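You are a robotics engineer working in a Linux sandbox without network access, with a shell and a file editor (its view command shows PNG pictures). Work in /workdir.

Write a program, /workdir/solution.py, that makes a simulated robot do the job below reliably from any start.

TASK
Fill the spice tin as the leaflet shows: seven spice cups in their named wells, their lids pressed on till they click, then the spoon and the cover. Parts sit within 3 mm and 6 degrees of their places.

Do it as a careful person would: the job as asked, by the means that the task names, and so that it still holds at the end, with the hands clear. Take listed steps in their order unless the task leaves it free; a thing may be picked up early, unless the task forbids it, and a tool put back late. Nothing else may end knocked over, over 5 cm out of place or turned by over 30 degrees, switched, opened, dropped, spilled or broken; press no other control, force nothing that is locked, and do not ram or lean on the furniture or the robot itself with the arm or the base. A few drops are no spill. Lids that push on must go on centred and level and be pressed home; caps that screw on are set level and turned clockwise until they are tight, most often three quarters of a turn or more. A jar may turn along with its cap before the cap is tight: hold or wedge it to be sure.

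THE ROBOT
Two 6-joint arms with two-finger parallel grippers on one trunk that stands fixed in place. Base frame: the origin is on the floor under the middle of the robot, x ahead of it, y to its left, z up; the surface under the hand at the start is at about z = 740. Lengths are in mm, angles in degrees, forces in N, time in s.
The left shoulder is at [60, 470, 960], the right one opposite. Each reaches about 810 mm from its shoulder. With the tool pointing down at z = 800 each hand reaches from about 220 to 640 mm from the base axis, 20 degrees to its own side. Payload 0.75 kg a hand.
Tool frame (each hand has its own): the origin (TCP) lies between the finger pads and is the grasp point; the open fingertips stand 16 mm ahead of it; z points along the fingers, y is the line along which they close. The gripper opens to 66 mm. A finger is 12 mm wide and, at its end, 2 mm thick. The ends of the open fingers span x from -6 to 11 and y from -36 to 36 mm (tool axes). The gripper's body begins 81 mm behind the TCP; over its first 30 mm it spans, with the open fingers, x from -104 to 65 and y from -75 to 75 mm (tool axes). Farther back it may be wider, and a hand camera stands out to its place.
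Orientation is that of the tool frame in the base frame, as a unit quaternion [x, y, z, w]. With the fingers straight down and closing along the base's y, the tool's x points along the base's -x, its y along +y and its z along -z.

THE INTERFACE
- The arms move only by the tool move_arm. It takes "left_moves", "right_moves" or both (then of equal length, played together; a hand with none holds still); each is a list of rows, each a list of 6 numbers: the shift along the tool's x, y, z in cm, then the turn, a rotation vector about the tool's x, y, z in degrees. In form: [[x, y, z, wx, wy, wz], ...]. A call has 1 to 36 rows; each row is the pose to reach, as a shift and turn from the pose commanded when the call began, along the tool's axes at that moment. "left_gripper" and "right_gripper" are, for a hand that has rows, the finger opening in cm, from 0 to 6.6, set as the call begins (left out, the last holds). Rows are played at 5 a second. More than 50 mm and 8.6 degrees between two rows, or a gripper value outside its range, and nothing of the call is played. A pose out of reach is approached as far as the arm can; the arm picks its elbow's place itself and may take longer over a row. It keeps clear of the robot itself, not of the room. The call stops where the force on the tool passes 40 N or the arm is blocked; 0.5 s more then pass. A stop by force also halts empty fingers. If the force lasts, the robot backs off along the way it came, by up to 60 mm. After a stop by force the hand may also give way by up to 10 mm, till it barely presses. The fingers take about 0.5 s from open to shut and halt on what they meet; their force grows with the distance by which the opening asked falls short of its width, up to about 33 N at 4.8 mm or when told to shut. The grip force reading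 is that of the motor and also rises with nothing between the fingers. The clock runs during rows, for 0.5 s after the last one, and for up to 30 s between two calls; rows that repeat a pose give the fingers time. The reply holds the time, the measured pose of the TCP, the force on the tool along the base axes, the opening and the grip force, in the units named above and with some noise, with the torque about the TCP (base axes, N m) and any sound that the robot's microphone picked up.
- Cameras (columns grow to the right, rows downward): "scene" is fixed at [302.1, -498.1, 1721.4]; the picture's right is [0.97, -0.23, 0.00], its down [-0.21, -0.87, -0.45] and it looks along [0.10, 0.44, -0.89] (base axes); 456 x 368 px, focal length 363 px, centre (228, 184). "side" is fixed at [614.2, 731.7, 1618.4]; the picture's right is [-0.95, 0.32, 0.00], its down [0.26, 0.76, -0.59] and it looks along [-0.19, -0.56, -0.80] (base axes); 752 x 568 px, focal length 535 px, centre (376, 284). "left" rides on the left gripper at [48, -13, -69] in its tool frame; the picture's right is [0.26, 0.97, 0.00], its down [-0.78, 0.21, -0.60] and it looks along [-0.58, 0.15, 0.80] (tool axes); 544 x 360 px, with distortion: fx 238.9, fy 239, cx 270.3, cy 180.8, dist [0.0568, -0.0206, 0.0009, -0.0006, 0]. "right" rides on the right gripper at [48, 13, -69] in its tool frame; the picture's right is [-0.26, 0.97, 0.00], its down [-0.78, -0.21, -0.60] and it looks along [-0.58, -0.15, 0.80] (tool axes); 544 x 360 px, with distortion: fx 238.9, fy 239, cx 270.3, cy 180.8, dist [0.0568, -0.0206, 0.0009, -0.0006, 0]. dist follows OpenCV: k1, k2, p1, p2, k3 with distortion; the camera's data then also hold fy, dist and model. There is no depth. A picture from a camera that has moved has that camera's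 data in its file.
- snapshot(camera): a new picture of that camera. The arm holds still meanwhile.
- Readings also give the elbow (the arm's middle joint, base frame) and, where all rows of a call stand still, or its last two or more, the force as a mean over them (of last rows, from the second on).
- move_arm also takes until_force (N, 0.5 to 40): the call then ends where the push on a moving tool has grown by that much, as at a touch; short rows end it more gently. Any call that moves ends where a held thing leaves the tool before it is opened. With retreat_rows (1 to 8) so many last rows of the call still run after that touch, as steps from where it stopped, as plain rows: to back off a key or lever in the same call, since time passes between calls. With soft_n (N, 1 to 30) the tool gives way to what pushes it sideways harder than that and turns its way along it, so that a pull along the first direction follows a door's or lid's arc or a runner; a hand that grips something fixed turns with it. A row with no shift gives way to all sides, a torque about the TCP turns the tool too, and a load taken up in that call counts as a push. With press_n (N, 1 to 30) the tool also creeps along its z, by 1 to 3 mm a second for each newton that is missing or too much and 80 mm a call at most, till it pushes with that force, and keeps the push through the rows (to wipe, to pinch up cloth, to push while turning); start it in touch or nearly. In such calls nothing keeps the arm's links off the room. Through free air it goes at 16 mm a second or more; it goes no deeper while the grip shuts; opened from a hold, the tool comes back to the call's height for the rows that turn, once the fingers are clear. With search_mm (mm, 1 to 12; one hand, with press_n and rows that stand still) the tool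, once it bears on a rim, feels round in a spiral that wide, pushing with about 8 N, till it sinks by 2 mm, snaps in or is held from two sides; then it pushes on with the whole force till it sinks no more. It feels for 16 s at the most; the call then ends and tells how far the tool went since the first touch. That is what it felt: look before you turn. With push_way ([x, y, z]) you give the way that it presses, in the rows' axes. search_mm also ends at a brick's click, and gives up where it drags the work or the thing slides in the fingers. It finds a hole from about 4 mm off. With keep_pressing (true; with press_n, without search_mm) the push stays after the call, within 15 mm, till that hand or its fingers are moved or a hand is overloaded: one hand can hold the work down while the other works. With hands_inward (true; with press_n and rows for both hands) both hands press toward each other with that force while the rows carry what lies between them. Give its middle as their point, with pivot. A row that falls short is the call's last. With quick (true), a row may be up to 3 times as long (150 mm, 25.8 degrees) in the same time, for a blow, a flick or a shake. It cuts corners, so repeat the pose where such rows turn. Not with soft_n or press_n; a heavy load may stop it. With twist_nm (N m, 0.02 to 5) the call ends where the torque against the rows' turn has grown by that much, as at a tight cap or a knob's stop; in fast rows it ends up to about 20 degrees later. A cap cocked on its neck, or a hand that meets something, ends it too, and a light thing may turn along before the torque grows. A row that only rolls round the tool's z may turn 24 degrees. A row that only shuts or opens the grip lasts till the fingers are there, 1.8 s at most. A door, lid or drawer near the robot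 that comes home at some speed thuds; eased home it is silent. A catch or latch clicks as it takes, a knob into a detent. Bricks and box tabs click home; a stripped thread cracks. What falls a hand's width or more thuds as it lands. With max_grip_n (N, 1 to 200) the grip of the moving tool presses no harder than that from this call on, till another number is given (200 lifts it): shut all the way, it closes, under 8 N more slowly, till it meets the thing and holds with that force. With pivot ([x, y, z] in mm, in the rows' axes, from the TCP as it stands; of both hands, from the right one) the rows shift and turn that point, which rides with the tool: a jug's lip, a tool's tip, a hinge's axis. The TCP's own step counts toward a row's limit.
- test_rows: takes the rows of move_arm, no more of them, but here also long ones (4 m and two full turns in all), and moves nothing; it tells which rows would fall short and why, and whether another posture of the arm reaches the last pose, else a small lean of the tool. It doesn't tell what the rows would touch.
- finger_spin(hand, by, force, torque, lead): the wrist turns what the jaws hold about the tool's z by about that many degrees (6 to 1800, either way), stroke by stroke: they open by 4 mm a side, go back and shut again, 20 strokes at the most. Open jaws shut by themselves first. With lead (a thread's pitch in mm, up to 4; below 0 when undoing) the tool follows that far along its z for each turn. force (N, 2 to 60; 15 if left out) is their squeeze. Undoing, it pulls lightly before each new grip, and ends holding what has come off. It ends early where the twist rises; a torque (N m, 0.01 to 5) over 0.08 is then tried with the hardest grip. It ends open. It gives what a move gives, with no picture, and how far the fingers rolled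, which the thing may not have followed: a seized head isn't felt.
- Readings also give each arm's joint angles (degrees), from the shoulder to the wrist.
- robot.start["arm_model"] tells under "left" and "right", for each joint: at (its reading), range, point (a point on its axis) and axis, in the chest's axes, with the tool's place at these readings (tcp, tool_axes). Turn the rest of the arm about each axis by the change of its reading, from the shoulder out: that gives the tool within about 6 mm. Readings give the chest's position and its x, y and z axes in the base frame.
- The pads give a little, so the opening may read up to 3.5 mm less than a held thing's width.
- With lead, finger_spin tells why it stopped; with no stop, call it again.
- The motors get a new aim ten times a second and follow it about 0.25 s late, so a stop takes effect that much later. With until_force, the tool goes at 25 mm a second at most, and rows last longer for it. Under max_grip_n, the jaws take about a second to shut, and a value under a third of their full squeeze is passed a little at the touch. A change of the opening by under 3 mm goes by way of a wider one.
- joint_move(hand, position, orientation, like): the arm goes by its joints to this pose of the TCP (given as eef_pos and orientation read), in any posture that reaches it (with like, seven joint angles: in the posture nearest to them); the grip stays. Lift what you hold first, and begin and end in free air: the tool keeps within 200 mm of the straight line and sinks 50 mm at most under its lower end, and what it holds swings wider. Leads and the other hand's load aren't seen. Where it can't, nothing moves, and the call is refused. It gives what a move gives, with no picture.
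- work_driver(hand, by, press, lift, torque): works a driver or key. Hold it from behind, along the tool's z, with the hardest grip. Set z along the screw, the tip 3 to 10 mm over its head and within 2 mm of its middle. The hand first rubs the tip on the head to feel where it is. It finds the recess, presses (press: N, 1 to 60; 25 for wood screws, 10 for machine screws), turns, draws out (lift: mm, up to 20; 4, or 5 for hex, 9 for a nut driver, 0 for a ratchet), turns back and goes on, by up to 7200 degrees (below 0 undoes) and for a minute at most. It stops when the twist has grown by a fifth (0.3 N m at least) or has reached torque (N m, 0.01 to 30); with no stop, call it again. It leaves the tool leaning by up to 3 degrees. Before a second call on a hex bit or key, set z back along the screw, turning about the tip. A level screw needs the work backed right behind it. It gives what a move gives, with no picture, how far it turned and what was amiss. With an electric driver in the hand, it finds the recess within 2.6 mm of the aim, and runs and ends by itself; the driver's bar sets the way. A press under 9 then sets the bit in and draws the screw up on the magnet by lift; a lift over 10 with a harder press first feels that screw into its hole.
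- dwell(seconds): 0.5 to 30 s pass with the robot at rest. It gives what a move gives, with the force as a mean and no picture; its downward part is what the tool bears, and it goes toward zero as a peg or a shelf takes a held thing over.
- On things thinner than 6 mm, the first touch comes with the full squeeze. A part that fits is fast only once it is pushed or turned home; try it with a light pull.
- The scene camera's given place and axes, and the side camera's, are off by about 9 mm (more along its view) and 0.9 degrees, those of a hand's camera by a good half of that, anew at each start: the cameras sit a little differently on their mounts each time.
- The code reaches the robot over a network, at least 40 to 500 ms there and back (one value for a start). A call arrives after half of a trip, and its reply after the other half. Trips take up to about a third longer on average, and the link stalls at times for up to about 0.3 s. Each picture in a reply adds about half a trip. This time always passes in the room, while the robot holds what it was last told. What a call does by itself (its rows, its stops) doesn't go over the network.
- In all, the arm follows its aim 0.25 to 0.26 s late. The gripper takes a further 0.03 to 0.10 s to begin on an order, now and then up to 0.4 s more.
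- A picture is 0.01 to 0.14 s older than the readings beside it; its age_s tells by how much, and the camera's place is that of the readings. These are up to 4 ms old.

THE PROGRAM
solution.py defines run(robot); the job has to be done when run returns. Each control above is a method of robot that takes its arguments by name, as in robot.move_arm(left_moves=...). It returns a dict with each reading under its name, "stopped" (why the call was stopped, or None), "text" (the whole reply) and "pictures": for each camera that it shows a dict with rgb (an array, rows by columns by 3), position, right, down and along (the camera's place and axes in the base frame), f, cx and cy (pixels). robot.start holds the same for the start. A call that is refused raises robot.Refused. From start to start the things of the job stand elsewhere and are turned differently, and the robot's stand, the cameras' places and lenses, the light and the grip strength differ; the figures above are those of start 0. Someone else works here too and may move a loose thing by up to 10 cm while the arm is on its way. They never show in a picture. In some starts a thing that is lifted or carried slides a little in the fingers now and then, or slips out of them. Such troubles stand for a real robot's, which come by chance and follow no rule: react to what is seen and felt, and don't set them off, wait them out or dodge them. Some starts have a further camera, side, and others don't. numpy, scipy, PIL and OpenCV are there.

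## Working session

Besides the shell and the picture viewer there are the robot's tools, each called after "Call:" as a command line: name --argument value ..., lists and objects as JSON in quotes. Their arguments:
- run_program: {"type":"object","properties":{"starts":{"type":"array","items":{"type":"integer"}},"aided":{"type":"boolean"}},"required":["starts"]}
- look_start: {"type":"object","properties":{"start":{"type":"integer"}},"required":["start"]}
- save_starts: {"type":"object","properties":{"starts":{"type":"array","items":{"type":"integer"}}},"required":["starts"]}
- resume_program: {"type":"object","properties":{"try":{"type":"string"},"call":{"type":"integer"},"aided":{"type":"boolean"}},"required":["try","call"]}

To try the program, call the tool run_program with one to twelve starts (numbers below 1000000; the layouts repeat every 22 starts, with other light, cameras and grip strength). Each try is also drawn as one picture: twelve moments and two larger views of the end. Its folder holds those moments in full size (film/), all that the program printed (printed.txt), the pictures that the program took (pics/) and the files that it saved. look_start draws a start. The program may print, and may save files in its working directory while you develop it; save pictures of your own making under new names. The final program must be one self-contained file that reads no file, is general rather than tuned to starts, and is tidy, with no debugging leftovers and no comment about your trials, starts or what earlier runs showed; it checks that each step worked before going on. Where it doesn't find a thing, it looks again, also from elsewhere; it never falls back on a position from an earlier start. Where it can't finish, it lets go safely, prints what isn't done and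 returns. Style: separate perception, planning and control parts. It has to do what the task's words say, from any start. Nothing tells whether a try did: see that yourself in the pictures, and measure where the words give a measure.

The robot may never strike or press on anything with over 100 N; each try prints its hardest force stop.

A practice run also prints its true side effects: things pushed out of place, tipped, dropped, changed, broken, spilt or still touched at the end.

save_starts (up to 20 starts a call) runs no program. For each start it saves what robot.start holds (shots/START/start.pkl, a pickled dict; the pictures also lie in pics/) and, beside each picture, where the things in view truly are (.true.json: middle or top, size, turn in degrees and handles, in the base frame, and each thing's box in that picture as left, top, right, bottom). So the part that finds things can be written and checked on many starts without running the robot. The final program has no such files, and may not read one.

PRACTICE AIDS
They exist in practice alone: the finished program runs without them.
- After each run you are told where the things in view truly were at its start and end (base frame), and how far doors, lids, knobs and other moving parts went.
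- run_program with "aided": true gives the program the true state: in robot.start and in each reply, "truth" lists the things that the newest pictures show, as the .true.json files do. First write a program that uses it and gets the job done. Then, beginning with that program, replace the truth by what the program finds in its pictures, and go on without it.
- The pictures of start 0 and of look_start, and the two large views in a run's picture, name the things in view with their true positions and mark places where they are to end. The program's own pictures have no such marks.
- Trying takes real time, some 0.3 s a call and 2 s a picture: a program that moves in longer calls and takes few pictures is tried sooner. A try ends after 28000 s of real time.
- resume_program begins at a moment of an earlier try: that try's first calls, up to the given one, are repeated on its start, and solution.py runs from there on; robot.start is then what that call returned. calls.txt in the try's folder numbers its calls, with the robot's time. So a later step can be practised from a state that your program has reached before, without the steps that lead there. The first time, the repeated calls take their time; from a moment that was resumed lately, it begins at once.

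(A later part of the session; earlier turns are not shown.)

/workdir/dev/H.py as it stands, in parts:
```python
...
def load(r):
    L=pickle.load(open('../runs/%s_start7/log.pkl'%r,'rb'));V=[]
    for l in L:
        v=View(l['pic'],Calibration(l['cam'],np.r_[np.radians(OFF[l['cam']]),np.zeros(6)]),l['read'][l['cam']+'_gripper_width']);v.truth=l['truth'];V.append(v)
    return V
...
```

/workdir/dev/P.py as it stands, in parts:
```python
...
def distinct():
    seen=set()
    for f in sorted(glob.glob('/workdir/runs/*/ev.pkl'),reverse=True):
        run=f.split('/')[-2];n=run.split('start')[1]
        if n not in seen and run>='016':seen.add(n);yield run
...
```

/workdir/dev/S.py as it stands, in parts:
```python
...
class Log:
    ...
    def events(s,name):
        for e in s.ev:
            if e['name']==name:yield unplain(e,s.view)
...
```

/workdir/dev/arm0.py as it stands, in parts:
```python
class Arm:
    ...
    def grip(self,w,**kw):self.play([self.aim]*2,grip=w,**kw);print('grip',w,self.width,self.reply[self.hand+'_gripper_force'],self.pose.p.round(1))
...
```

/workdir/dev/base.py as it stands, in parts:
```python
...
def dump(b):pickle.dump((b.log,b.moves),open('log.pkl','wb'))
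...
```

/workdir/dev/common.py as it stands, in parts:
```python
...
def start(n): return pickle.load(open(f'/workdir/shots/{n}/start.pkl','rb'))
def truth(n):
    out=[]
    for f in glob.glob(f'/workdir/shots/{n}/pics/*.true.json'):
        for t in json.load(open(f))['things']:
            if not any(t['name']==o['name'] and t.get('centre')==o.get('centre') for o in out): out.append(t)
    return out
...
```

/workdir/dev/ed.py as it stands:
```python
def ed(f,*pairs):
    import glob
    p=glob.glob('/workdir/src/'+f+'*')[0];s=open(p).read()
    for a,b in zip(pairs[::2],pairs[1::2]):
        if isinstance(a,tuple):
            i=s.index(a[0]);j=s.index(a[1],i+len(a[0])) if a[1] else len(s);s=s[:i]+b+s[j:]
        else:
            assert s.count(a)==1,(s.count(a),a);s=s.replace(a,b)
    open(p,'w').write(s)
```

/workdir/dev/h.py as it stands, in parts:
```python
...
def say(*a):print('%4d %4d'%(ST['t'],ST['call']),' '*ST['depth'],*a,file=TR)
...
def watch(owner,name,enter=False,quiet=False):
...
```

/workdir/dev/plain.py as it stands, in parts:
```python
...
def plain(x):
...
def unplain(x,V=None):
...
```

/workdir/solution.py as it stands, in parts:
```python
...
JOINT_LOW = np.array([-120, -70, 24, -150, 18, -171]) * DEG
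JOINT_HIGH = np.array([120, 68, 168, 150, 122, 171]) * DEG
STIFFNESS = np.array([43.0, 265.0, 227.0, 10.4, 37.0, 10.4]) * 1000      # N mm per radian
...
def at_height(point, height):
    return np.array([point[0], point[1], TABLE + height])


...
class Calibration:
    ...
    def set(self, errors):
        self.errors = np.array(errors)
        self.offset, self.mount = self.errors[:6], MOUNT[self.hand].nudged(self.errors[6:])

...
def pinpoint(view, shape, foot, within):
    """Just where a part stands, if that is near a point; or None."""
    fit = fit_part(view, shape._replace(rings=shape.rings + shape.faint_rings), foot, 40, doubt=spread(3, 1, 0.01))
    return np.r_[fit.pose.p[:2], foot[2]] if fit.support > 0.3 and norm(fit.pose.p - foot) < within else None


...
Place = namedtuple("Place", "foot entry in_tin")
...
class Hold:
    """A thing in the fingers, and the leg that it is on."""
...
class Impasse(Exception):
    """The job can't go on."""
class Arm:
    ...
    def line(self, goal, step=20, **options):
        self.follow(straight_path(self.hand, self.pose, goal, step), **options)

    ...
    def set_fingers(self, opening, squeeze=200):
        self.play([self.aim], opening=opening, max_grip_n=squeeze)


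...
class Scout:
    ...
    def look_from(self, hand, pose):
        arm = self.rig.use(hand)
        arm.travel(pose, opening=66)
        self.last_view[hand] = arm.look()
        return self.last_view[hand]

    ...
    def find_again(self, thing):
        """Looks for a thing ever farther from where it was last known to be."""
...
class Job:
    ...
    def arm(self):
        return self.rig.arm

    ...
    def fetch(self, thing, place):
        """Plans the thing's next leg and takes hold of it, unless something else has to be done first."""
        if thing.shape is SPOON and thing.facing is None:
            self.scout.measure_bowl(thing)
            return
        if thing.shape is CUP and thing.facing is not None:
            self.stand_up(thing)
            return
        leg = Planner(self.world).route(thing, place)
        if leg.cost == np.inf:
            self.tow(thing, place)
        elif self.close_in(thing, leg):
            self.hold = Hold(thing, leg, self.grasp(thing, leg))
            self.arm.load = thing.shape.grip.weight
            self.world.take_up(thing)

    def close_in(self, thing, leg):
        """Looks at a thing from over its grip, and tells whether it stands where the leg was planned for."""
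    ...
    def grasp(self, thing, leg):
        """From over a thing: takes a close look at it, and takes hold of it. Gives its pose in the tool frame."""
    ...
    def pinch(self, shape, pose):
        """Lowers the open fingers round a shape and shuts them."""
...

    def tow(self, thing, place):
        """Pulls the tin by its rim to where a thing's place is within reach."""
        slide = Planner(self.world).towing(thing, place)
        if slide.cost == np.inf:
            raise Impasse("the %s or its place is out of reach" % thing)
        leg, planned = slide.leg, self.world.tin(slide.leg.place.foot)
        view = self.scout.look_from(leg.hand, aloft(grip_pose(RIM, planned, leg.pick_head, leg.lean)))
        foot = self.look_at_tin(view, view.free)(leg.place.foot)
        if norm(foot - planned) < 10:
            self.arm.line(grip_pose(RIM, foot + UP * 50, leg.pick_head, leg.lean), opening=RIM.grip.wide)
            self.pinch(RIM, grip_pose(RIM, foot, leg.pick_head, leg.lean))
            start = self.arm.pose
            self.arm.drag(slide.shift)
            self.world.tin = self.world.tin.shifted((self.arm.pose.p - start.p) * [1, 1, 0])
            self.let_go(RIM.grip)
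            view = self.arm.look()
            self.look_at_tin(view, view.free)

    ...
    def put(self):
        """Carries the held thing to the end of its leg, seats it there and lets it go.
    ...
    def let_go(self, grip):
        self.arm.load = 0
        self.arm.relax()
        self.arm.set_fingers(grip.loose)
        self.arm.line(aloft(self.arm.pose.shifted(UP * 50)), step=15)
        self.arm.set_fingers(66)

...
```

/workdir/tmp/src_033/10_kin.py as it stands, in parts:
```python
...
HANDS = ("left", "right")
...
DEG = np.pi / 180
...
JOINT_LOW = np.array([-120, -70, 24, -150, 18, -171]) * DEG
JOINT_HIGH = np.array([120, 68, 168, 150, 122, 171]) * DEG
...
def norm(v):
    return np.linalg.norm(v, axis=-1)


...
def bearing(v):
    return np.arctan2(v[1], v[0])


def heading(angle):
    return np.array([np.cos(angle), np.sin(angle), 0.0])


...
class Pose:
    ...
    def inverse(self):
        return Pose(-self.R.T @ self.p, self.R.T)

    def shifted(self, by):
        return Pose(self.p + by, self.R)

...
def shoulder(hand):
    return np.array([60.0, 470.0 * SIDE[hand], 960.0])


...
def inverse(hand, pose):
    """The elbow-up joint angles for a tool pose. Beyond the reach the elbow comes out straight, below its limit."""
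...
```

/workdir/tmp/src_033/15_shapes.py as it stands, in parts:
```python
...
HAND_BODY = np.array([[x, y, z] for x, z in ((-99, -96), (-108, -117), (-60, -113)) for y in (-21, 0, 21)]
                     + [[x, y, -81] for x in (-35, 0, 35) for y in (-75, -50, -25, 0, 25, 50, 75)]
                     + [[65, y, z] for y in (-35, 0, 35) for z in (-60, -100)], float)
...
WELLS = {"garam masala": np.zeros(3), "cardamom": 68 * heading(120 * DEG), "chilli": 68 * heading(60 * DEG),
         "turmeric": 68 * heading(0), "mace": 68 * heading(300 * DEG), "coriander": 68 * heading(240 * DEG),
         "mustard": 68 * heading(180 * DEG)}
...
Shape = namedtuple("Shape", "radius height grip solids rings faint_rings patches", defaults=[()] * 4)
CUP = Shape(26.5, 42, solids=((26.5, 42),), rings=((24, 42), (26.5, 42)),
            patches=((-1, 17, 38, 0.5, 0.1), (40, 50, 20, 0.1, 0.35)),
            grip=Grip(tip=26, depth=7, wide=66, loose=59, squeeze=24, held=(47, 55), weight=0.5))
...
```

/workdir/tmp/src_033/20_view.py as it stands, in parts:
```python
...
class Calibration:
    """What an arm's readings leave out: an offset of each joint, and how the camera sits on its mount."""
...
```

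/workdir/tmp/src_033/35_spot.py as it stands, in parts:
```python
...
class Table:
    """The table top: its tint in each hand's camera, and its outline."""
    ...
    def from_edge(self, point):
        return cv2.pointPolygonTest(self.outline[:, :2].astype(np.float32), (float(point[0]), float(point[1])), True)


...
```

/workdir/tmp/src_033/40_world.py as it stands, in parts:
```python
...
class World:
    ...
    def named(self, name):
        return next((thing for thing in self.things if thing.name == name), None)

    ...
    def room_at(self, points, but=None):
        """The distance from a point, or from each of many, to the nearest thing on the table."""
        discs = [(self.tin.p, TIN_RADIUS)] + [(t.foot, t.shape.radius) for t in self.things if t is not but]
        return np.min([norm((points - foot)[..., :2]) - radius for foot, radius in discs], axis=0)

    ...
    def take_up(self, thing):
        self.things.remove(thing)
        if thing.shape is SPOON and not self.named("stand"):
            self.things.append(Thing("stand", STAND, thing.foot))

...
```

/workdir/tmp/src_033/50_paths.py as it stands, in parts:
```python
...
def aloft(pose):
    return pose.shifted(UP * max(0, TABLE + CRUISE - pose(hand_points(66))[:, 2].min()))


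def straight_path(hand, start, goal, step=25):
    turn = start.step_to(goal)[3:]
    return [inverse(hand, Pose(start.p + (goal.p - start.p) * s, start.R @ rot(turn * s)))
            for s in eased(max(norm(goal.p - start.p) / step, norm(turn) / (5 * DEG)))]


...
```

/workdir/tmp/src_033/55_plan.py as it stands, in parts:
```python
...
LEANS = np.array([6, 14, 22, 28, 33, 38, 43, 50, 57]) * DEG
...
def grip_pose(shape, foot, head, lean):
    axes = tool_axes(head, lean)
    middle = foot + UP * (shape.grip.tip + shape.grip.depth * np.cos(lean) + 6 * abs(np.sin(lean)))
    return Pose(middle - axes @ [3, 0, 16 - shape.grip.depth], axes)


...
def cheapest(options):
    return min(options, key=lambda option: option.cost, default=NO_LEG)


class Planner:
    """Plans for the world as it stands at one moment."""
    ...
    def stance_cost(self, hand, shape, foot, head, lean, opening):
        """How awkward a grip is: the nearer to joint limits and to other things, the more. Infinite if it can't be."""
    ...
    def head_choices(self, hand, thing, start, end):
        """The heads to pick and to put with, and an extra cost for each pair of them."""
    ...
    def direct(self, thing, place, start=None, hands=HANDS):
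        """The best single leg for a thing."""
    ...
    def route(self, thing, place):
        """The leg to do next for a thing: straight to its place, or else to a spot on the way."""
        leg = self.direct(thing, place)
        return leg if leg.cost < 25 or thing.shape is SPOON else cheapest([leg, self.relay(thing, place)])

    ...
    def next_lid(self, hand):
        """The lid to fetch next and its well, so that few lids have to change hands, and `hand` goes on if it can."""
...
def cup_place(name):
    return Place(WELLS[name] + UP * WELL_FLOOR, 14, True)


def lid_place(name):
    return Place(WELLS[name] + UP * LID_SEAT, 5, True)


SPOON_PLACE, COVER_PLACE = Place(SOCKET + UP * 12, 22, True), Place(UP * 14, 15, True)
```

```bash
cd /workdir/dev; cat plain.py; cat > t60.py <<'E'
from P import *
W={}
for run in distinct():
    n=int(run.split('start')[1])%22
    if n in W or run[:3] in('020','022','023','024') and n not in(4,6):continue
    L=Log(run);E=[e for e in L.ev if e['name']=='bring']
    if len(E)==16:W[n]=E;print(n,run)
pickle.dump(W,open('/workdir/tmp/brings.pkl','wb'));print(sorted(W))
E
python t60.py | tail -30
```

```text
SHAPES=dict(CUP=CUP,LID=LID,SPOON=SPOON,STAND=STAND,COVER=COVER)
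def plain(x):
    n=type(x).__name__
    if n=='View':return ('@View',getattr(x,'idx',None))
    if n=='Shape':return ('@Shape',next((k for k,v in SHAPES.items() if v is x),None))
    if n in('Pose','Thing','World','Hold'):return ('@obj',n,plain(x.__dict__))
    if n in('Place','Leg','Fit','Spot','Grip'):return ('@nt',n,[plain(v) for v in x])
    if isinstance(x,np.ndarray):return x.copy() if x.size<3000 else None
    if isinstance(x,dict):return {k:plain(v) for k,v in x.items()}
    if isinstance(x,(list,tuple)):return [plain(v) for v in x]
    if isinstance(x,(str,int,float,bool,np.generic)) or x is None:return x
    return n
def unplain(x,V=None):
    if isinstance(x,tuple):
        if x[0]=='@View':return V(x[1]) if V and x[1] is not None else None
        if x[0]=='@Shape':return SHAPES.get(x[1])
        if x[0]=='@nt':return globals()[x[1]](*unplain(x[2],V))
        o=object.__new__(globals()[x[1]]);o.__dict__.update(unplain(x[2],V));return o
    if isinstance(x,dict):return {k:unplain(v,V) for k,v in x.items()}
    if isinstance(x,list):return [unplain(v,V) for v in x]
    return x
5 033_start159
15 033_start147
17 033_start127
3 033_start1103
9 033_start1087
1 033_start1035
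18 032_start1074
12 032_start1068
0 032_start1056
11 032_start1023
4 020_start4
21 019_start153
20 019_start152
16 019_start148
7 019_start139
19 018_start129
14 018_start124
13 018_start123
8 017_start8
2 017_start2
10 017_start10
[0, 1, 2, 3, 4, 5, 7, 8, 9, 10, 11, 12, 13, 14, 15, 16, 17, 18, 19, 20, 21]
```

```bash
cd /workdir; grep -h "MOVED" runs/01[6-9]*/trace.txt runs/021*/trace.txt runs/03*/trace.txt | python -c "
import sys,re,numpy as np
for l in sys.stdin:
    v=[float(x) for x in re.findall(r'-?\d+\.\d*',l)];a,b=np.array(v[:2]),np.array(v[3:5]);print(l.split()[0],l.split()[3],a.round(),b.round(),round(np.linalg.norm(a-b)))
" | head -60
```

```text
804 lid [ 323. -470.] [ 355. -520.] 60
385 lid [413. 130.] [455. 173.] 60
178 chilli [388. 457.] [349. 510.] 66
512 garam [328.  38.] [379.  91.] 74
174 cardamom [682. 361.] [638. 336.] 51
315 mustard [428. 465.] [522. 468.] 94
763 cover [ 419. -313.] [ 467. -243.] 85
777 cover [ 646. -314.] [ 587. -314.] 59
333 lid [296.  25.] [316. -36.] 64
152 garam [448. 259.] [490. 298.] 58
657 cover [ 533. -372.] [ 533. -282.] 90
609 cover [ 550. -195.] [ 637. -195.] 87
311 turmeric [520. 645.] [582. 566.] 100
690 lid [ 263. -144.] [ 242. -209.] 68
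549 lid [382.   2.] [382.  57.] 55
```

```bash
cd /workdir/dev; cat ../src/35_spot.py | head -75; cat > t60.py <<'E'
from P import *
cv2.setNumThreads(1)
W={};part=int(sys.argv[1])
for run in distinct():
    n=int(run.split('start')[1])%22
    if n in W or n%2!=part:continue
    L=Log(run);E=[e for e in L.ev if e['name']=='bring']
    if not E:continue
    e=list(L.events('take_stock'))[-1];w=e['world'];T=Table(e['args'][2],e['args'][1],w.tin.p)
    W[n]=(E[0]['world'],T.outline);print(n,run,T.outline[:,:2].min(0).round(),T.outline[:,:2].max(0).round(),np.round(unplain(E[0]['world']).leaflet),w.tin.p.round())
pickle.dump(W,open('/workdir/tmp/worlds%d.pkl'%part,'wb'))
E
python t60.py 0 > ../tmp/a.txt 2>&1 & python t60.py 1; wait; cat ../tmp/a.txt
```

```text
# ======================================================================================================================
# Perception: the loose parts
# ======================================================================================================================

SPICE_COLOURS = {"garam masala": (118, 77, 56), "cardamom": (118, 130, 66), "chilli": (179, 63, 48),
                 "turmeric": (223, 159, 46), "mace": (202, 110, 53), "coriander": (175, 139, 83),
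                 "mustard": (72, 59, 54), "black salt": (200, 150, 152), "poppy seed": (222, 207, 174)}
NO_SPICE = 0.33      # the misfit beyond which a cup's content is not that spice

Spot = namedtuple("Spot", "score point")


def tint_at(views, points):
    """The typical tint at the points, over the views that show them."""
    shown = [sample(v.image, v.project(points))[plain_sight(v, points, v.free, 1.3)] for v in views]
    return np.median(tint(np.vstack(shown)), axis=0) if sum(map(len, shown)) else np.zeros(3)


def plain_sight(view, points, free, slant=0.9):
    """Which points a view shows uncovered and from well above."""
    rays = view.camera.p - points
    return (sample(free, view.project(points)) > 0.99) & (norm(rays[..., :2]) < slant * rays[..., 2])


class Table:
    """The table top: its tint in each hand's camera, and its outline."""

    def __init__(self, tints, views, centre):
        self.tints, self.grid = tints, plan_grid(centre, 800, 8.0)
        seen = np.array([plain_sight(view, self.grid, view.free, 1.3) for view in views])
        bare = np.array([sample(self.bare(view), view.project(self.grid)) for view in views])
        self.seen, self.bare_share = seen.any(0), np.sum(bare * seen, 0) / np.maximum(seen.sum(0), 1)
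        points = self.grid[largest_patch(self.bare_share > 0.5)]
        self.outline = points[cv2.convexHull(points[:, :2].astype(np.float32), returnPoints=False).ravel()]

    def bare(self, view):
        """How much each pixel looks like the table, from 0 to 1. Sheen may pale the table part of the way to grey."""
        own = self.tints[view.calibration.hand][:2]
        paler, change = -unit(own), tint(cv2.GaussianBlur(view.image, (0, 0), 0.7))[..., :2] - own
        off = np.maximum(change @ paler, abs(change @ [paler[1], -paler[0]]))
        return np.clip((0.2 - off) / 0.06, 0, 1).astype(np.float32)

    def backs(self, view, grid):
        """Which points of a level grid the view shows against the table."""
        corners = sight_line(self.outline, view.camera.p, grid[0, 0, 2]) - grid[0, 0]
        corners = np.round(corners[:, 1::-1] / (grid[1, 0, 0] - grid[0, 0, 0])).astype(np.int32)
        return cv2.fillPoly(np.zeros(grid.shape[:2], np.float32), [corners], 1)

    def from_edge(self, point):
        return cv2.pointPolygonTest(self.outline[:, :2].astype(np.float32), (float(point[0]), float(point[1])), True)


def spot(view, shape, table, around, reach, least=0.2):
    """The places within `reach` of a point where the view seems to show this shape standing on the table."""
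    cell = np.clip(norm(view.camera.p - at_height(around, shape.rings[0][1])) / 260, 0.6, 1.3)
    cell *= 1.8 if shape is COVER else 1
    grid, bare = plan_grid(around, reach + shape.radius + 25, cell), table.bare(view) * view.free
    score = ring_map(view, grid, shape.rings, view.free)
    for inner, outer, height, against, in_favour in shape.patches:
        pixels = view.project(grid + UP * height)
        counts = table.backs(view, grid + UP * height) if in_favour > against else 1
        seen, share = (disc_mean(sample(image, pixels) * counts, outer / cell, inner / cell)
                       for image in (view.free, bare))
        score = score * np.clip((share / np.maximum(seen, 0.01) - against) / (in_favour - against), 0, 1)
    rays = view.camera.p - grid
    score *= (norm((grid - around)[..., :2]) < reach) & (norm(rays[..., :2]) < 1.1 * rays[..., 2])
    peaks = (score > least) & (score == maximum_filter(score, int(12 / cell)))
    points = grid[peaks]
    scores = score[peaks] * [min(0.6 + table.from_edge(point) / 25, 1) for point in points]
    return sorted((s for s in map(Spot, scores, points) if s.score > least), key=lambda s: -s.score)


def spot_in_all(views, shape, table):
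5 033_start159 [ 293. -614.] [989. 586.] [ 761. -250.  174.] [573.  10. 740.]
15 033_start147 [ 240. -606.] [936. 586.] [ 700. -186.  238.] [512.  -6. 740.]
17 033_start127 [ 243. -514.] [931. 686.] [ 703. -118.  298.] [491. 102. 740.]
3 033_start1103 [ 190. -549.] [878. 643.] [642. -33. 383.] [430.  59. 740.]
9 033_start1087 [ 340. -463.] [964. 737.] [ 800. -171.  253.] [612. 145. 740.]
1 033_start1035 [ 288. -564.] [960. 636.] [732. -80. 352.] [552.  52. 740.]
11 032_start1023 [ 236. -457.] [908. 735.] [680. -77. 347.] [476. 159. 740.]
21 024_start21 [ 187. -504.] [827. 688.] [ 639. -172.  252.] [435. 104. 740.]
19 023_start19 [ 192. -607.] [864. 585.] [ 652. -203.  221.] [472.  -7. 740.]
13 023_start13 [ 184. -510.] [856. 682.] [ 652. -202.  222.] [464.  90. 740.]
7 020_start7 [ 183. -550.] [831. 642.] [ 611. -218.  206.] [439.  42. 740.]
18 032_start1074 [ 291. -567.] [979. 633.] [ 759. -243.  181.] [579.  41. 740.]
12 032_start1068 [ 243. -511.] [923. 681.] [711. -83. 341.] [507.  97. 740.]
0 032_start1056 [ 289. -512.] [945. 680.] [ 717. -164.  252.] [561.  80. 740.]
20 024_start20 [ 237. -605.] [885. 579.] [ 681. -249.  175.] [485.  -5. 740.]
14 024_start14 [ 287. -604.] [919. 596.] [ 739. -112.  312.] [543.  12. 740.]
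16 023_start16 [ 242. -607.] [898. 593.] [ 702. -211.  213.] [506.   9. 740.]
6 020_start6 [ 185. -453.] [849. 747.] [629. -89. 335.] [465. 155. 740.]
4 020_start4 [ 233. -552.] [897. 640.] [ 685. -172.  252.] [513.  72. 740.]
8 017_start8 [ 287. -518.] [943. 682.] [755.  -2. 422.] [583.  98. 740.]
2 017_start2 [ 238. -567.] [934. 633.] [ 714. -195.  237.] [558.   1. 740.]
10 017_start10 [ 188. -606.] [884. 586.] [ 656. -234.  182.] [500. -38. 740.]
```

```bash
cd /workdir/dev; cat > M.py <<'E'
from S import *
cv2.setNumThreads(1)
WW={**pickle.load(open('/workdir/tmp/worlds0.pkl','rb')),**pickle.load(open('/workdir/tmp/worlds1.pkl','rb'))}
def world(n):
    w=unplain(WW[n][0]);w.table=object.__new__(Table);w.table.outline=WW[n][1]
    for t in w.things:t.facing=None
    return w
def moved(w,t,rng,gap=10):
    while 1:
        f=t.foot+rng.uniform(50,100)*heading(rng.uniform(0,7));r=t.shape.radius;a,lo,hi=w.leaflet
        if w.room_at(f,t)>r+gap and w.table.from_edge(f)>r+5 and max(a-f[0],lo-f[1],f[1]-hi)>r+gap-4:return f
def cases(n,k=12):
    "yields (world,thing,place) with the thing moved"
    w=world(n);rng=np.random.default_rng(n);T=truth(n)
    def each(t,pl,k):
        f0=t.foot
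        for f in [moved(w,t,rng) for _ in range(k)]:
            t.foot=f;yield w,t,pl
        t.foot=f0;w.take_up(t)
    for name in WELLS:
        yield from each(w.named(name),cup_place(name),k);w.filled.append(name)
    for _ in WELLS:
        t,name=Planner(w).next_lid('left');yield from each(t,lid_place(name),k//3);w.lidded.append(name)
    w.named('spoon').facing=next(t['yaw'] for t in T if 'spoon' in t['name'])*DEG
    yield from each(w.named('spoon'),SPOON_PLACE,k);w.has_spoon=True
    yield from each(w.named('cover'),COVER_PLACE,k)
def pickable(P,t):
    return [(h,l,hd) for h in HANDS if norm((t.foot-shoulder(h))[:2])<790 for l in LEANS for hd in P.head_choices(h,t,t.foot,t.foot)[0] if P.stance_cost(h,t.shape,t.foot,hd,l,t.shape.grip.wide)<np.inf]
E
cat > t61.py <<'E'
from M import *
import collections
N=collections.Counter();bad=[]
for n in eval(sys.argv[1]):
    for w,t,pl in cases(n):
        kind='cup' if t.shape is CUP else t.name;N[kind]+=1;P=Planner(w)
        if P.direct(t,pl).cost<np.inf:continue
        pk=pickable(P,t)
        if pk and P.route(t,pl).cost<np.inf:continue
        why='nopick' if not pk else 'tow?';N[kind,why]+=1;bad.append((n,plain(w),w.things.index(t),plain(pl),why))
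        if not pk:print(n,why,t.name,t.foot[:2].round(),'r%d room%d leaf%d'%(min(norm((t.foot-shoulder(h))[:2]) for h in HANDS),w.room_at(t.foot,t)-t.shape.radius,max(w.leaflet[0]-t.foot[0],w.leaflet[1]-t.foot[1],t.foot[1]-w.leaflet[2])-t.shape.radius),flush=True)
print(N);pickle.dump(bad,open('/workdir/tmp/bad%s.pkl'%sys.argv[2],'wb'))
E
time (python t61.py "range(0,22,2)" 0 > ../tmp/a.txt 2>&1 & python t61.py "range(1,22,2)" 1 > ../tmp/b.txt; wait); cat ../tmp/a.txt ../tmp/b.txt
```

```text
0 nopick cardamom [810. 351.] r759 room144 leaf72
0 nopick cardamom [848. 412.] r789 room183 leaf133
0 nopick cardamom [817. 328.] r770 room155 leaf49
0 nopick cardamom [819. 397.] r762 room153 leaf118
0 nopick cardamom [761. 310.] r719 room100 leaf31
0 nopick cardamom [819. 393.] r762 room152 leaf114
0 nopick cardamom [812. 421.] r753 room150 leaf142
2 nopick garam masala [831. 506.] r771 room149 leaf242
2 nopick garam masala [813. 474.] r753 room113 leaf210
2 nopick garam masala [797. 519.] r738 room142 leaf256
2 nopick garam masala [820. 380.] r765 room64 leaf116
2 nopick garam masala [823. 464.] r762 room112 leaf200
2 nopick garam masala [799. 488.] r739 room117 leaf225
2 nopick garam masala [818. 446.] r758 room96 leaf182
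2 nopick coriander [795. 335.] r746 room177 leaf72
2 nopick coriander [806. 354.] r754 room190 leaf91
4 nopick coriander [803. 317.] r758 room196 leaf38
4 nopick coriander [803. 304.] r761 room197 leaf25
4 nopick coriander [792. 306.] r749 room186 leaf26
4 nopick coriander [780. 309.] r737 room174 leaf30
4 nopick coriander [787. 338.] r738 room180 leaf59
10 nopick cardamom [770. 264.] r739 room205 leaf55
10 nopick cardamom [790. 275.] r755 room224 leaf66
Counter({'cup': 924, 'lid': 308, 'spoon': 132, 'cover': 132, ('cup', 'nopick'): 23, ('spoon', 'tow?'): 20, ('cover', 'tow?'): 12, ('cup', 'tow?'): 12, ('lid', 'tow?'): 4})
5 nopick garam masala [799. 414.] r741 room126 leaf214
5 nopick garam masala [793. 433.] r733 room118 leaf232
7 nopick lid [ 231. -253.] r275 room77 leaf353
9 nopick cardamom [819. 456.] r759 room105 leaf176
9 nopick cardamom [811. 433.] r752 room95 leaf153
9 nopick cardamom [814. 376.] r759 room83 leaf96
9 nopick cardamom [791. 393.] r735 room67 leaf113
9 nopick cardamom [836. 400.] r779 room111 leaf119
9 nopick cardamom [802. 489.] r741 room84 leaf209
9 nopick cardamom [834. 396.] r778 room108 leaf115
9 nopick cardamom [806. 345.] r756 room70 leaf64
17 nopick cardamom [816. 480.] r755 room108 leaf155
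Counter({'cup': 924, 'lid': 308, 'spoon': 132, 'cover': 132, ('cup', 'tow?'): 12, ('cover', 'tow?'): 12, ('cup', 'nopick'): 11, ('spoon', 'tow?'): 11, ('lid', 'tow?'): 4, ('lid', 'nopick'): 1})
real	5m31.678s
user	10m51.310s
sys	0m0.133s
```

```bash
cd /workdir/dev; python - <<'E'
from M import *
for j1 in (68,69):
  for low in (18,14,12,10,8):
    lo=JOINT_LOW.copy();lo[4]=low*DEG;hi=JOINT_HIGH.copy();hi[1]=j1*DEG;best=[]
    for lean in (46,48,50,52,54,56,57,58,60):
        for sw in (3,4,6,8,10,12):
            for r in range(760,715,-1):
                foot=np.array([60+r,470,740.]);p=grip_pose(CUP,foot,-sw*DEG,lean*DEG);q=inverse('left',p)
                if (q>lo).all() and (q<hi).all():
                    best.append((r,lean,sw,np.round(q/DEG).tolist(),round(p(HAND_BODY)[:,2].min()-740),np.round(inverse('left',p.shifted([-40,0,0]))/DEG).tolist()));break
    print(j1,low,max(best))
for run in list(distinct())[:25]:
    d=pickle.load(open('/workdir/runs/%s/ev.pkl'%run,'rb'));print(np.round(Calibration('left',d['errors']['left']).offset/DEG,1),end=' ')
E
```

```text
68 18 (741, 50, 3, [-1.0, 68.0, 44.0, 9.0, 19.0, 169.0], 24, [-1.0, 58.0, 64.0, 21.0, 8.0, 156.0])
68 14 (743, 56, 10, [-3.0, 68.0, 47.0, 49.0, 14.0, 124.0], 9, [-3.0, 59.0, 67.0, 94.0, 11.0, 78.0])
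68 12 (744, 56, 8, [-2.0, 68.0, 47.0, 44.0, 13.0, 131.0], 9, [-3.0, 59.0, 67.0, 97.0, 9.0, 76.0])
68 10 (745, 58, 8, [-3.0, 68.0, 49.0, 57.0, 11.0, 118.0], 4, [-3.0, 59.0, 67.0, 115.0, 10.0, 59.0])
68 8 (746, 58, 6, [-2.0, 68.0, 49.0, 50.0, 9.0, 126.0], 4, [-2.0, 59.0, 67.0, 123.0, 8.0, 52.0])
69 18 (744, 52, 8, [-2.0, 69.0, 43.0, 26.0, 18.0, 148.0], 19, [-2.0, 59.0, 64.0, 56.0, 10.0, 118.0])
69 14 (747, 54, 6, [-2.0, 69.0, 44.0, 26.0, 15.0, 151.0], 14, [-2.0, 59.0, 65.0, 69.0, 7.0, 106.0])
69 12 (748, 57, 8, [-2.0, 69.0, 46.0, 46.0, 12.0, 129.0], 6, [-3.0, 60.0, 66.0, 102.0, 9.0, 72.0])
69 10 (749, 57, 6, [-2.0, 69.0, 46.0, 38.0, 11.0, 138.0], 6, [-2.0, 60.0, 66.0, 108.0, 7.0, 68.0])
69 8 (750, 57, 3, [-1.0, 69.0, 46.0, 22.0, 9.0, 156.0], 6, [-1.0, 60.0, 66.0, 125.0, 4.0, 53.0])Traceback (most recent call last):
  File "<stdin>", line 12, in <module>
NameError: name 'distinct' is not defined
```

```bash
cd /workdir/dev; python - <<'E'
from ed import ed
ed('15','''FALLEN_CUP = Shape(''','''FAR_CUP = CUP._replace(grip=CUP.grip._replace(wide=60, squeeze=10, held=(36, 55)))
FALLEN_CUP = Shape(''')
ed('55','''# The turning of a fallen cup: the tool's poses to take it and to let it go.
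Turn = namedtuple("Turn", "cost hand start end")''','''# The turning of a fallen cup, or the sliding of a far one: the tool's poses to take it and to let it go.
Turn = namedtuple("Turn", "cost hand start end")''',
'''    def onward(self, hold, place):''','''    def drawing_in(self, cup):
        """The best way to slide a cup nearer from the end of the reach, pinched short of its middle if need be."""
        hand, turns = min(HANDS, key=lambda hand: norm(cup.foot - shoulder(hand))), []
        outward = (cup.foot - shoulder(hand))[:2]
        for short, swing, lean in itertools.product(range(0, 27, 2), range(-12, 13, 3), np.r_[42:53:2] * DEG):
            head = bearing(outward) + swing * DEG
            foot, slide = cup.foot - short * heading(head), -45 * heading(head)
            if norm(outward) > 700 and self.world.room_at(cup.foot + slide, but=cup) > CUP.radius + 4:
                cost = self.stance_cost(hand, FAR_CUP, foot, head, lean, FAR_CUP.grip.wide) + (short / 8) ** 2
                turns.append(Turn(cost, hand, grip_pose(FAR_CUP, foot, head, lean),
                                  grip_pose(FAR_CUP, foot + slide, head, lean - 11 * DEG)))
        return cheapest(turns)

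    def onward(self, hold, place):''')
E
cat > t62.py <<'E'
from M import *
B=pickle.load(open('/workdir/tmp/bad0.pkl','rb'))+pickle.load(open('/workdir/tmp/bad1.pkl','rb'))
B=[b for b in B if b[4]=='nopick'];B.append(next(b for b in B if b[0]==4))
for k,(n,w,i,pl,why) in enumerate(B):
    w=unplain(w);w.table=world(n).table;t=w.things[i];pl=unplain(pl)
    if k==len(B)-1:t.foot=np.array([796,291,740.])
    o=['%d %s r%d'%(n,t.foot[:2].round(),norm((t.foot-shoulder('left'))[:2]))]
    for _ in range(4):
        P=Planner(w)
        if P.route(t,pl).cost<np.inf:o.append('OK');break
        d=P.drawing_in(t)
        if d.cost==np.inf:o.append('FAIL');break
        q=np.array(straight_path(d.hand,d.start,d.end,5))/DEG;qa=np.array(straight_path(d.hand,aloft(d.start),d.start,10))/DEG
        o.append('c%d short%d j1 %.0f j2 %.0f j4 %.0f j5 %.0f|'%(d.cost,round(norm((d.start([3,0,9])-t.foot)[:2])),q[:,1].max(),qa[:,2].min(),q[:,4].min(),abs(np.vstack([q,qa])[:,5]).max()))
        t.foot=t.foot+(d.end.p-d.start.p)*[1,1,0]
    print(*o)
E
python t62.py; python - <<'E'
from P import *
print(np.round([Calibration('left',pickle.load(open('/workdir/runs/%s/ev.pkl'%run,'rb'))['errors']['left']).offset[1]/DEG for run in distinct()],1))
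E
```

```text
0 [810. 351.] r759 FAIL
0 [848. 412.] r789 FAIL
0 [817. 328.] r770 FAIL
0 [819. 397.] r762 c18 short24 j1 67 j2 44 j4 19 j5 164| OK
0 [761. 310.] r719 c21 short26 j1 58 j2 58 j4 23 j5 160| OK
0 [819. 393.] r762 c18 short24 j1 67 j2 44 j4 19 j5 164| OK
0 [812. 421.] r753 c13 short16 j1 67 j2 45 j4 20 j5 146| OK
2 [831. 506.] r771 FAIL
2 [813. 474.] r753 c13 short16 j1 67 j2 45 j4 20 j5 146| OK
2 [797. 519.] r738 c6 short2 j1 68 j2 44 j4 23 j5 150| OK
2 [820. 380.] r765 c19 short26 j1 67 j2 45 j4 18 j5 153| OK
2 [823. 464.] r762 c18 short24 j1 67 j2 44 j4 20 j5 164| OK
2 [799. 488.] r739 c6 short4 j1 67 j2 44 j4 22 j5 149| OK
2 [818. 446.] r758 c14 short18 j1 68 j2 45 j4 18 j5 153| OK
2 [795. 335.] r746 c11 short10 j1 67 j2 46 j4 20 j5 146| OK
2 [806. 354.] r754 c14 short18 j1 67 j2 46 j4 20 j5 145| OK
4 [803. 317.] r758 c14 short18 j1 68 j2 45 j4 18 j5 153| OK
4 [803. 304.] r761 c17 short24 j1 67 j2 45 j4 20 j5 145| OK
4 [792. 306.] r749 c12 short12 j1 67 j2 45 j4 20 j5 146| OK
4 [780. 309.] r737 c6 short4 j1 67 j2 43 j4 25 j5 152| OK
4 [787. 338.] r738 c6 short2 j1 68 j2 44 j4 23 j5 150| OK
10 [770. 264.] r739 c6 short4 j1 67 j2 44 j4 22 j5 149| OK
10 [790. 275.] r755 c14 short18 j1 67 j2 45 j4 20 j5 146| OK
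5 [799. 414.] r741 c11 short10 j1 67 j2 44 j4 24 j5 151| OK
5 [793. 433.] r733 FAIL
7 [ 231. -253.] r743 FAIL
9 [819. 456.] r759 c21 short26 j1 67 j2 42 j4 25 j5 166| OK
9 [811. 433.] r752 c15 short22 j1 67 j2 42 j4 28 j5 154| OK
9 [814. 376.] r759 c17 short24 j1 68 j2 42 j4 24 j5 158| OK
9 [791. 393.] r735 c8 short4 j1 68 j2 42 j4 28 j5 154| OK
9 [836. 400.] r779 FAIL
9 [802. 489.] r741 c10 short8 j1 68 j2 43 j4 25 j5 152| OK
9 [834. 396.] r778 FAIL
9 [806. 345.] r756 c14 short18 j1 68 j2 45 j4 21 j5 146| OK
17 [816. 480.] r755 c14 short18 j1 68 j2 45 j4 20 j5 146| OK
4 [796. 291.] r757 c14 short20 j1 67 j2 45 j4 20 j5 145| OK
[-0.   0.  -0.2  0.3  0.1 -0.2 -0.3 -0.2  0.2 -0.1 -0.1  0.4  0.2  0.2  0.2 -0.1 -0.1  0.1 -0.   0.2 -0.3  0.1  0.2  0.4  0.  -0.1  0.4 -0.1  0.2 -0.2 -0.   0.1  0.1  0.1  0.1  0.1 -0.4  0.1 -0.
  0.3  0.2  0.  -0.1  0.1  0.1]
```

```bash
cd /workdir/dev; cat f2.py; cat build.sh; cat ed.py; grep -n -A14 "^def pinpoint" ../src/*.py | cut -d- -f3-
```

```text
# tips every cup over on its first carry, then skips on if it cannot be recovered; ends after the cups
TIPPED=set();FORCED=set();RNG=np.random.default_rng()
watch(globals(),'spot_fallen_cup');watch(Job,'stand_up',True)
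_r=Planner.righting
def righting(s,c):
    global cheapest
    old=cheapest;k=list(WELLS).index(c.name)%3
    if c.name not in FORCED and k:
        FORCED.add(c.name);cheapest=lambda T:old([t for t in T if t.cost>50 and (abs(t.start.R[:,1]@heading(c.facing))>.5)==(k==1)]);say('forced','axial' if k==1 else 'reloc')
    t=_r(s,c);cheapest=old
    if t.cost==np.inf:t=_r(s,c)
    if t.cost<np.inf:say('turn c%.0f'%t.cost,t.hand,'mouth %.0f'%(c.facing/DEG),t.end.p,inverse(t.hand,t.start)/DEG,inverse(t.hand,t.end)/DEG)
    return t
Planner.righting=righting
_put=Job.put
def put(j):
    h=j.hold;t=h.thing;a=j.arm
    if t.name not in TIPPED:
        TIPPED.add(t.name);P=Planner(j.world);S=sorted(P.free_spots(t),key=lambda p:norm(p-t.foot))[:12]
        O=[(p,hd*DEG,h.leg.lean-72*DEG) for p in S for hd in range(0,360,20)];O=[o for o in O if P.stance_cost(a.hand,FALLEN_CUP,*o,66)<9]
        if O:
            o=O[RNG.integers(len(O))];e=grip_pose(FALLEN_CUP,*o).shifted(UP*8);say('## TIP',o[0],'mouth',o[1]/DEG)
            a.travel(e.shifted(UP*15));a.lower(e);j.let_go(FALLEN_CUP.grip);a.set_fingers(0,20);a.in_step=False;raise Setback('tipped')
    return _put(j)
Job.put=put
_bring=Job.bring
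def bring(j,t,p):
    if t.shape is not CUP:j.world.undone=lambda:[];raise Impasse('test over')
    try:_bring(j,t,p)
    except Impasse as x:print(x);j.world.filled=type('L',(list,),dict(append=lambda s,n,bad=t.name:n==bad or list.append(s,n)))(j.world.filled)
Job.bring=bring
cd /workdir; if [ "$1" = final ]; then cat src/*.py > solution.py; else cat src/*.py dev/plain.py dev/h.py "$@" > solution.py; fi; python -m py_compile solution.py && python -m pyflakes solution.py 2>/dev/null
def ed(f,*pairs):
    import glob
    p=glob.glob('/workdir/src/'+f+'*')[0];s=open(p).read()
    for a,b in zip(pairs[::2],pairs[1::2]):
        if isinstance(a,tuple):
            i=s.index(a[0]);j=s.index(a[1],i+len(a[0])) if a[1] else len(s);s=s[:i]+b+s[j:]
        else:
            assert s.count(a)==1,(s.count(a),a);s=s.replace(a,b)
    open(p,'w').write(s)
../src/35_spot.py:114:def pinpoint(view, shape, foot, within):
    """Just where a part stands, if that is near a point; or None."""
    fit = fit_part(view, shape._replace(rings=shape.rings + shape.faint_rings), foot, 40, doubt=spread(3, 1, 0.01))
    return np.r_[fit.pose.p[:2], foot[2]] if fit.support > 0.3 and norm(fit.pose.p - foot) < within else None


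def spot_fallen_cup(views, colour, table, grid, vacant):
    """Seeks a cup on its side where a plan grid is vacant, by the label round its upper half and the steel below.

    Gives the level pose under its middle, with x toward its mouth; or None.
    """
    images, marks = [], []
    for view in views:
        grey = tint(view.exposed(STEEL_COLOUR))
        way = tint(view.exposed(colour)) - grey
```

```bash
cd /workdir/dev; python - <<'E'
from ed import ed
ed('10','[120, 68, 168','[120, 69, 168')
ed('15','wide=60, squeeze=10','wide=63, squeeze=10')
ed('55',('    def drawing_in(self, cup):','    def onward('),'''    def drawing_in(self, cup):
        """The best way to slide a cup nearer from the end of the reach, pinched short of its middle if need be."""
        hand, turns = min(HANDS, key=lambda hand: norm(cup.foot - shoulder(hand))), []
        outward = bearing(cup.foot - shoulder(hand))
        slide = max((-40 * heading(outward + veer * DEG) for veer in (0, -20, 20, -40, 40, -60, 60)),
                    key=lambda way: min(self.world.room_at(cup.foot + way, but=cup), CUP.radius + 12))
        for short, swing, lean in itertools.product(range(0, 27, 2), range(-12, 13, 3), range(42, 53, 2)):
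            head = outward + swing * DEG
            stances = [(cup.foot - short * heading(head) + s * slide, head, (lean - 10 * s) * DEG) for s in (0, 0.5, 1)]
            cost = max(self.stance_cost(hand, FAR_CUP, *stance, FAR_CUP.grip.wide) for stance in stances)
            turns.append(Turn(cost + (short / 8) ** 2, hand, *(grip_pose(FAR_CUP, *stance) for stance in stances[::2])))
        return cheapest(turns)

''')
ed('70','''        if leg.cost == np.inf:
            self.tow(thing, place)
''','''        is_far = min(norm((thing.foot - shoulder(hand))[:2]) for hand in HANDS) > 700
        if leg.cost == np.inf and thing.shape is CUP and is_far:
            self.draw_in(thing)
        elif leg.cost == np.inf:
            self.tow(thing, place)
''','''    def tow(self, thing, place):''','''    def draw_in(self, cup):
        """Slides a cup nearer that stands too far off for a proper grip, once a look has confirmed just where."""
        turn, planned = Planner(self.world).drawing_in(cup), cup.foot
        if turn.cost == np.inf:
            raise Impasse("the %s is out of reach" % cup)
        foot = pinpoint(self.scout.look_from(turn.hand, aloft(turn.start)), CUP, planned, 20)
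        if foot is None:
            self.scout.find_again(cup)
        elif norm(foot - planned) > 3:
            cup.foot = foot
        else:
            self.arm.set_fingers(FAR_CUP.grip.wide)
            self.pinch(FAR_CUP, turn.start.shifted(foot - planned))
            self.arm.line(turn.end, step=4, learn=False)
            cup.foot = at_height(planned + turn.end.p - turn.start.p, 0)
            self.let_go(FAR_CUP.grip)

    def tow(self, thing, place):''')
E
python t62.py | grep -v "^. .* c[0-9] .*OK" ; cat > f4.py <<'E'
# first carries every cup to the end of the reach and slides it beyond; ends after the cups
SENT=set();RNG=np.random.default_rng()
watch(Job,'draw_in',True)
_d=Planner.drawing_in
def drawing_in(s,c):
    t=_d(s,c)
    if t.cost<np.inf:say('draw c%.0f r%.0f short%.0f'%(t.cost,norm((c.foot-shoulder(t.hand))[:2]),norm((t.start([3,0,9])-c.foot)[:2])),inverse(t.hand,t.start)/DEG)
    return t
Planner.drawing_in=drawing_in
_bring=Job.bring
def send(j,t):
    w=j.world;f0=t.foot;r=(752,758,762,765,768,760,764)[len(SENT)];SENT.add(t.name)
    for a in RNG.permutation(np.arange(-14,12,2)):
        far=at_height(shoulder('left')+r*heading(a*DEG),0);near=far-40*heading(a*DEG)
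        if min(w.room_at(far,t),w.room_at(near,t))<45 or w.table.from_edge(far)<40 or far[1]<w.leaflet[2]+42:continue
        t.foot=far;turn=_d(Planner(w),t);t.foot=f0
        leg=Planner(w).direct(t,Place(near,0,False),hands=['left'])
        if turn.cost<np.inf and leg.cost<np.inf and j.close_in(t,leg):
            j.hold=Hold(t,leg,j.grasp(t,leg));j.arm.load=.5;w.take_up(t);j.put();a=j.arm
            f=pinpoint(j.scout.look_from('left',aloft(turn.end)),CUP,near,20);say('## SEND',r,far)
            j.pinch(FAR_CUP,turn.end.shifted(f-near));a.line(turn.start,step=4,learn=False);j.let_go(FAR_CUP.grip);t.foot=far;return
def bring(j,t,p):
    if t.shape is not CUP:j.world.undone=lambda:[];raise Impasse('test over')
    try:send(j,t)
    except Setback as x:print('send:',x);j.troubled=True
    try:_bring(j,t,p)
    except Impasse as x:print(x);j.world.filled=type('L',(list,),dict(append=lambda s,n,bad=t.name:n==bad or list.append(s,n)))(j.world.filled)
Job.bring=bring
E
cd ..; sh dev/build.sh dev/f4.py
```

```text
0 [810. 351.] r759 FAIL
0 [848. 412.] r789 FAIL
0 [817. 328.] r770 FAIL
0 [819. 397.] r762 c14 short20 j1 68 j2 43 j4 19 j5 154| OK
0 [761. 310.] r719 OK
0 [819. 393.] r762 c14 short20 j1 68 j2 43 j4 19 j5 154| OK
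0 [812. 421.] r753 c11 short14 j1 68 j2 44 j4 21 j5 147| OK
2 [831. 506.] r771 FAIL
2 [813. 474.] r753 c10 short12 j1 68 j2 43 j4 21 j5 147| OK
2 [797. 519.] r738 OK
2 [820. 380.] r765 c17 short24 j1 68 j2 44 j4 19 j5 154| OK
2 [823. 464.] r762 c14 short20 j1 68 j2 43 j4 19 j5 154| OK
2 [799. 488.] r739 OK
2 [818. 446.] r758 c13 short16 j1 68 j2 44 j4 19 j5 154| OK
2 [806. 354.] r754 c11 short14 j1 68 j2 43 j4 21 j5 147| OK
4 [803. 317.] r758 c13 short16 j1 68 j2 44 j4 19 j5 154| OK
4 [803. 304.] r761 c14 short18 j1 68 j2 43 j4 19 j5 155| OK
4 [792. 306.] r749 c10 short10 j1 68 j2 44 j4 21 j5 147| OK
4 [780. 309.] r737 OK
4 [787. 338.] r738 OK
10 [770. 264.] r739 OK
10 [790. 275.] r755 c12 short16 j1 68 j2 44 j4 21 j5 147| OK
5 [799. 414.] r741 c11 short12 j1 68 j2 39 j4 31 j5 157| OK
5 [793. 433.] r733 OK
7 [ 231. -253.] r743 FAIL
9 [819. 456.] r759 c16 short24 j1 68 j2 40 j4 28 j5 161| OK
9 [811. 433.] r752 c15 short22 j1 67 j2 42 j4 28 j5 154| OK
9 [814. 376.] r759 c17 short24 j1 68 j2 42 j4 24 j5 159| OK
9 [836. 400.] r779 FAIL
9 [834. 396.] r778 FAIL
9 [806. 345.] r756 c13 short18 j1 68 j2 41 j4 25 j5 159| OK
17 [816. 480.] r755 c12 short16 j1 68 j2 44 j4 21 j5 147| OK
4 [796. 291.] r757 c13 short18 j1 68 j2 44 j4 21 j5 147| OK
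```

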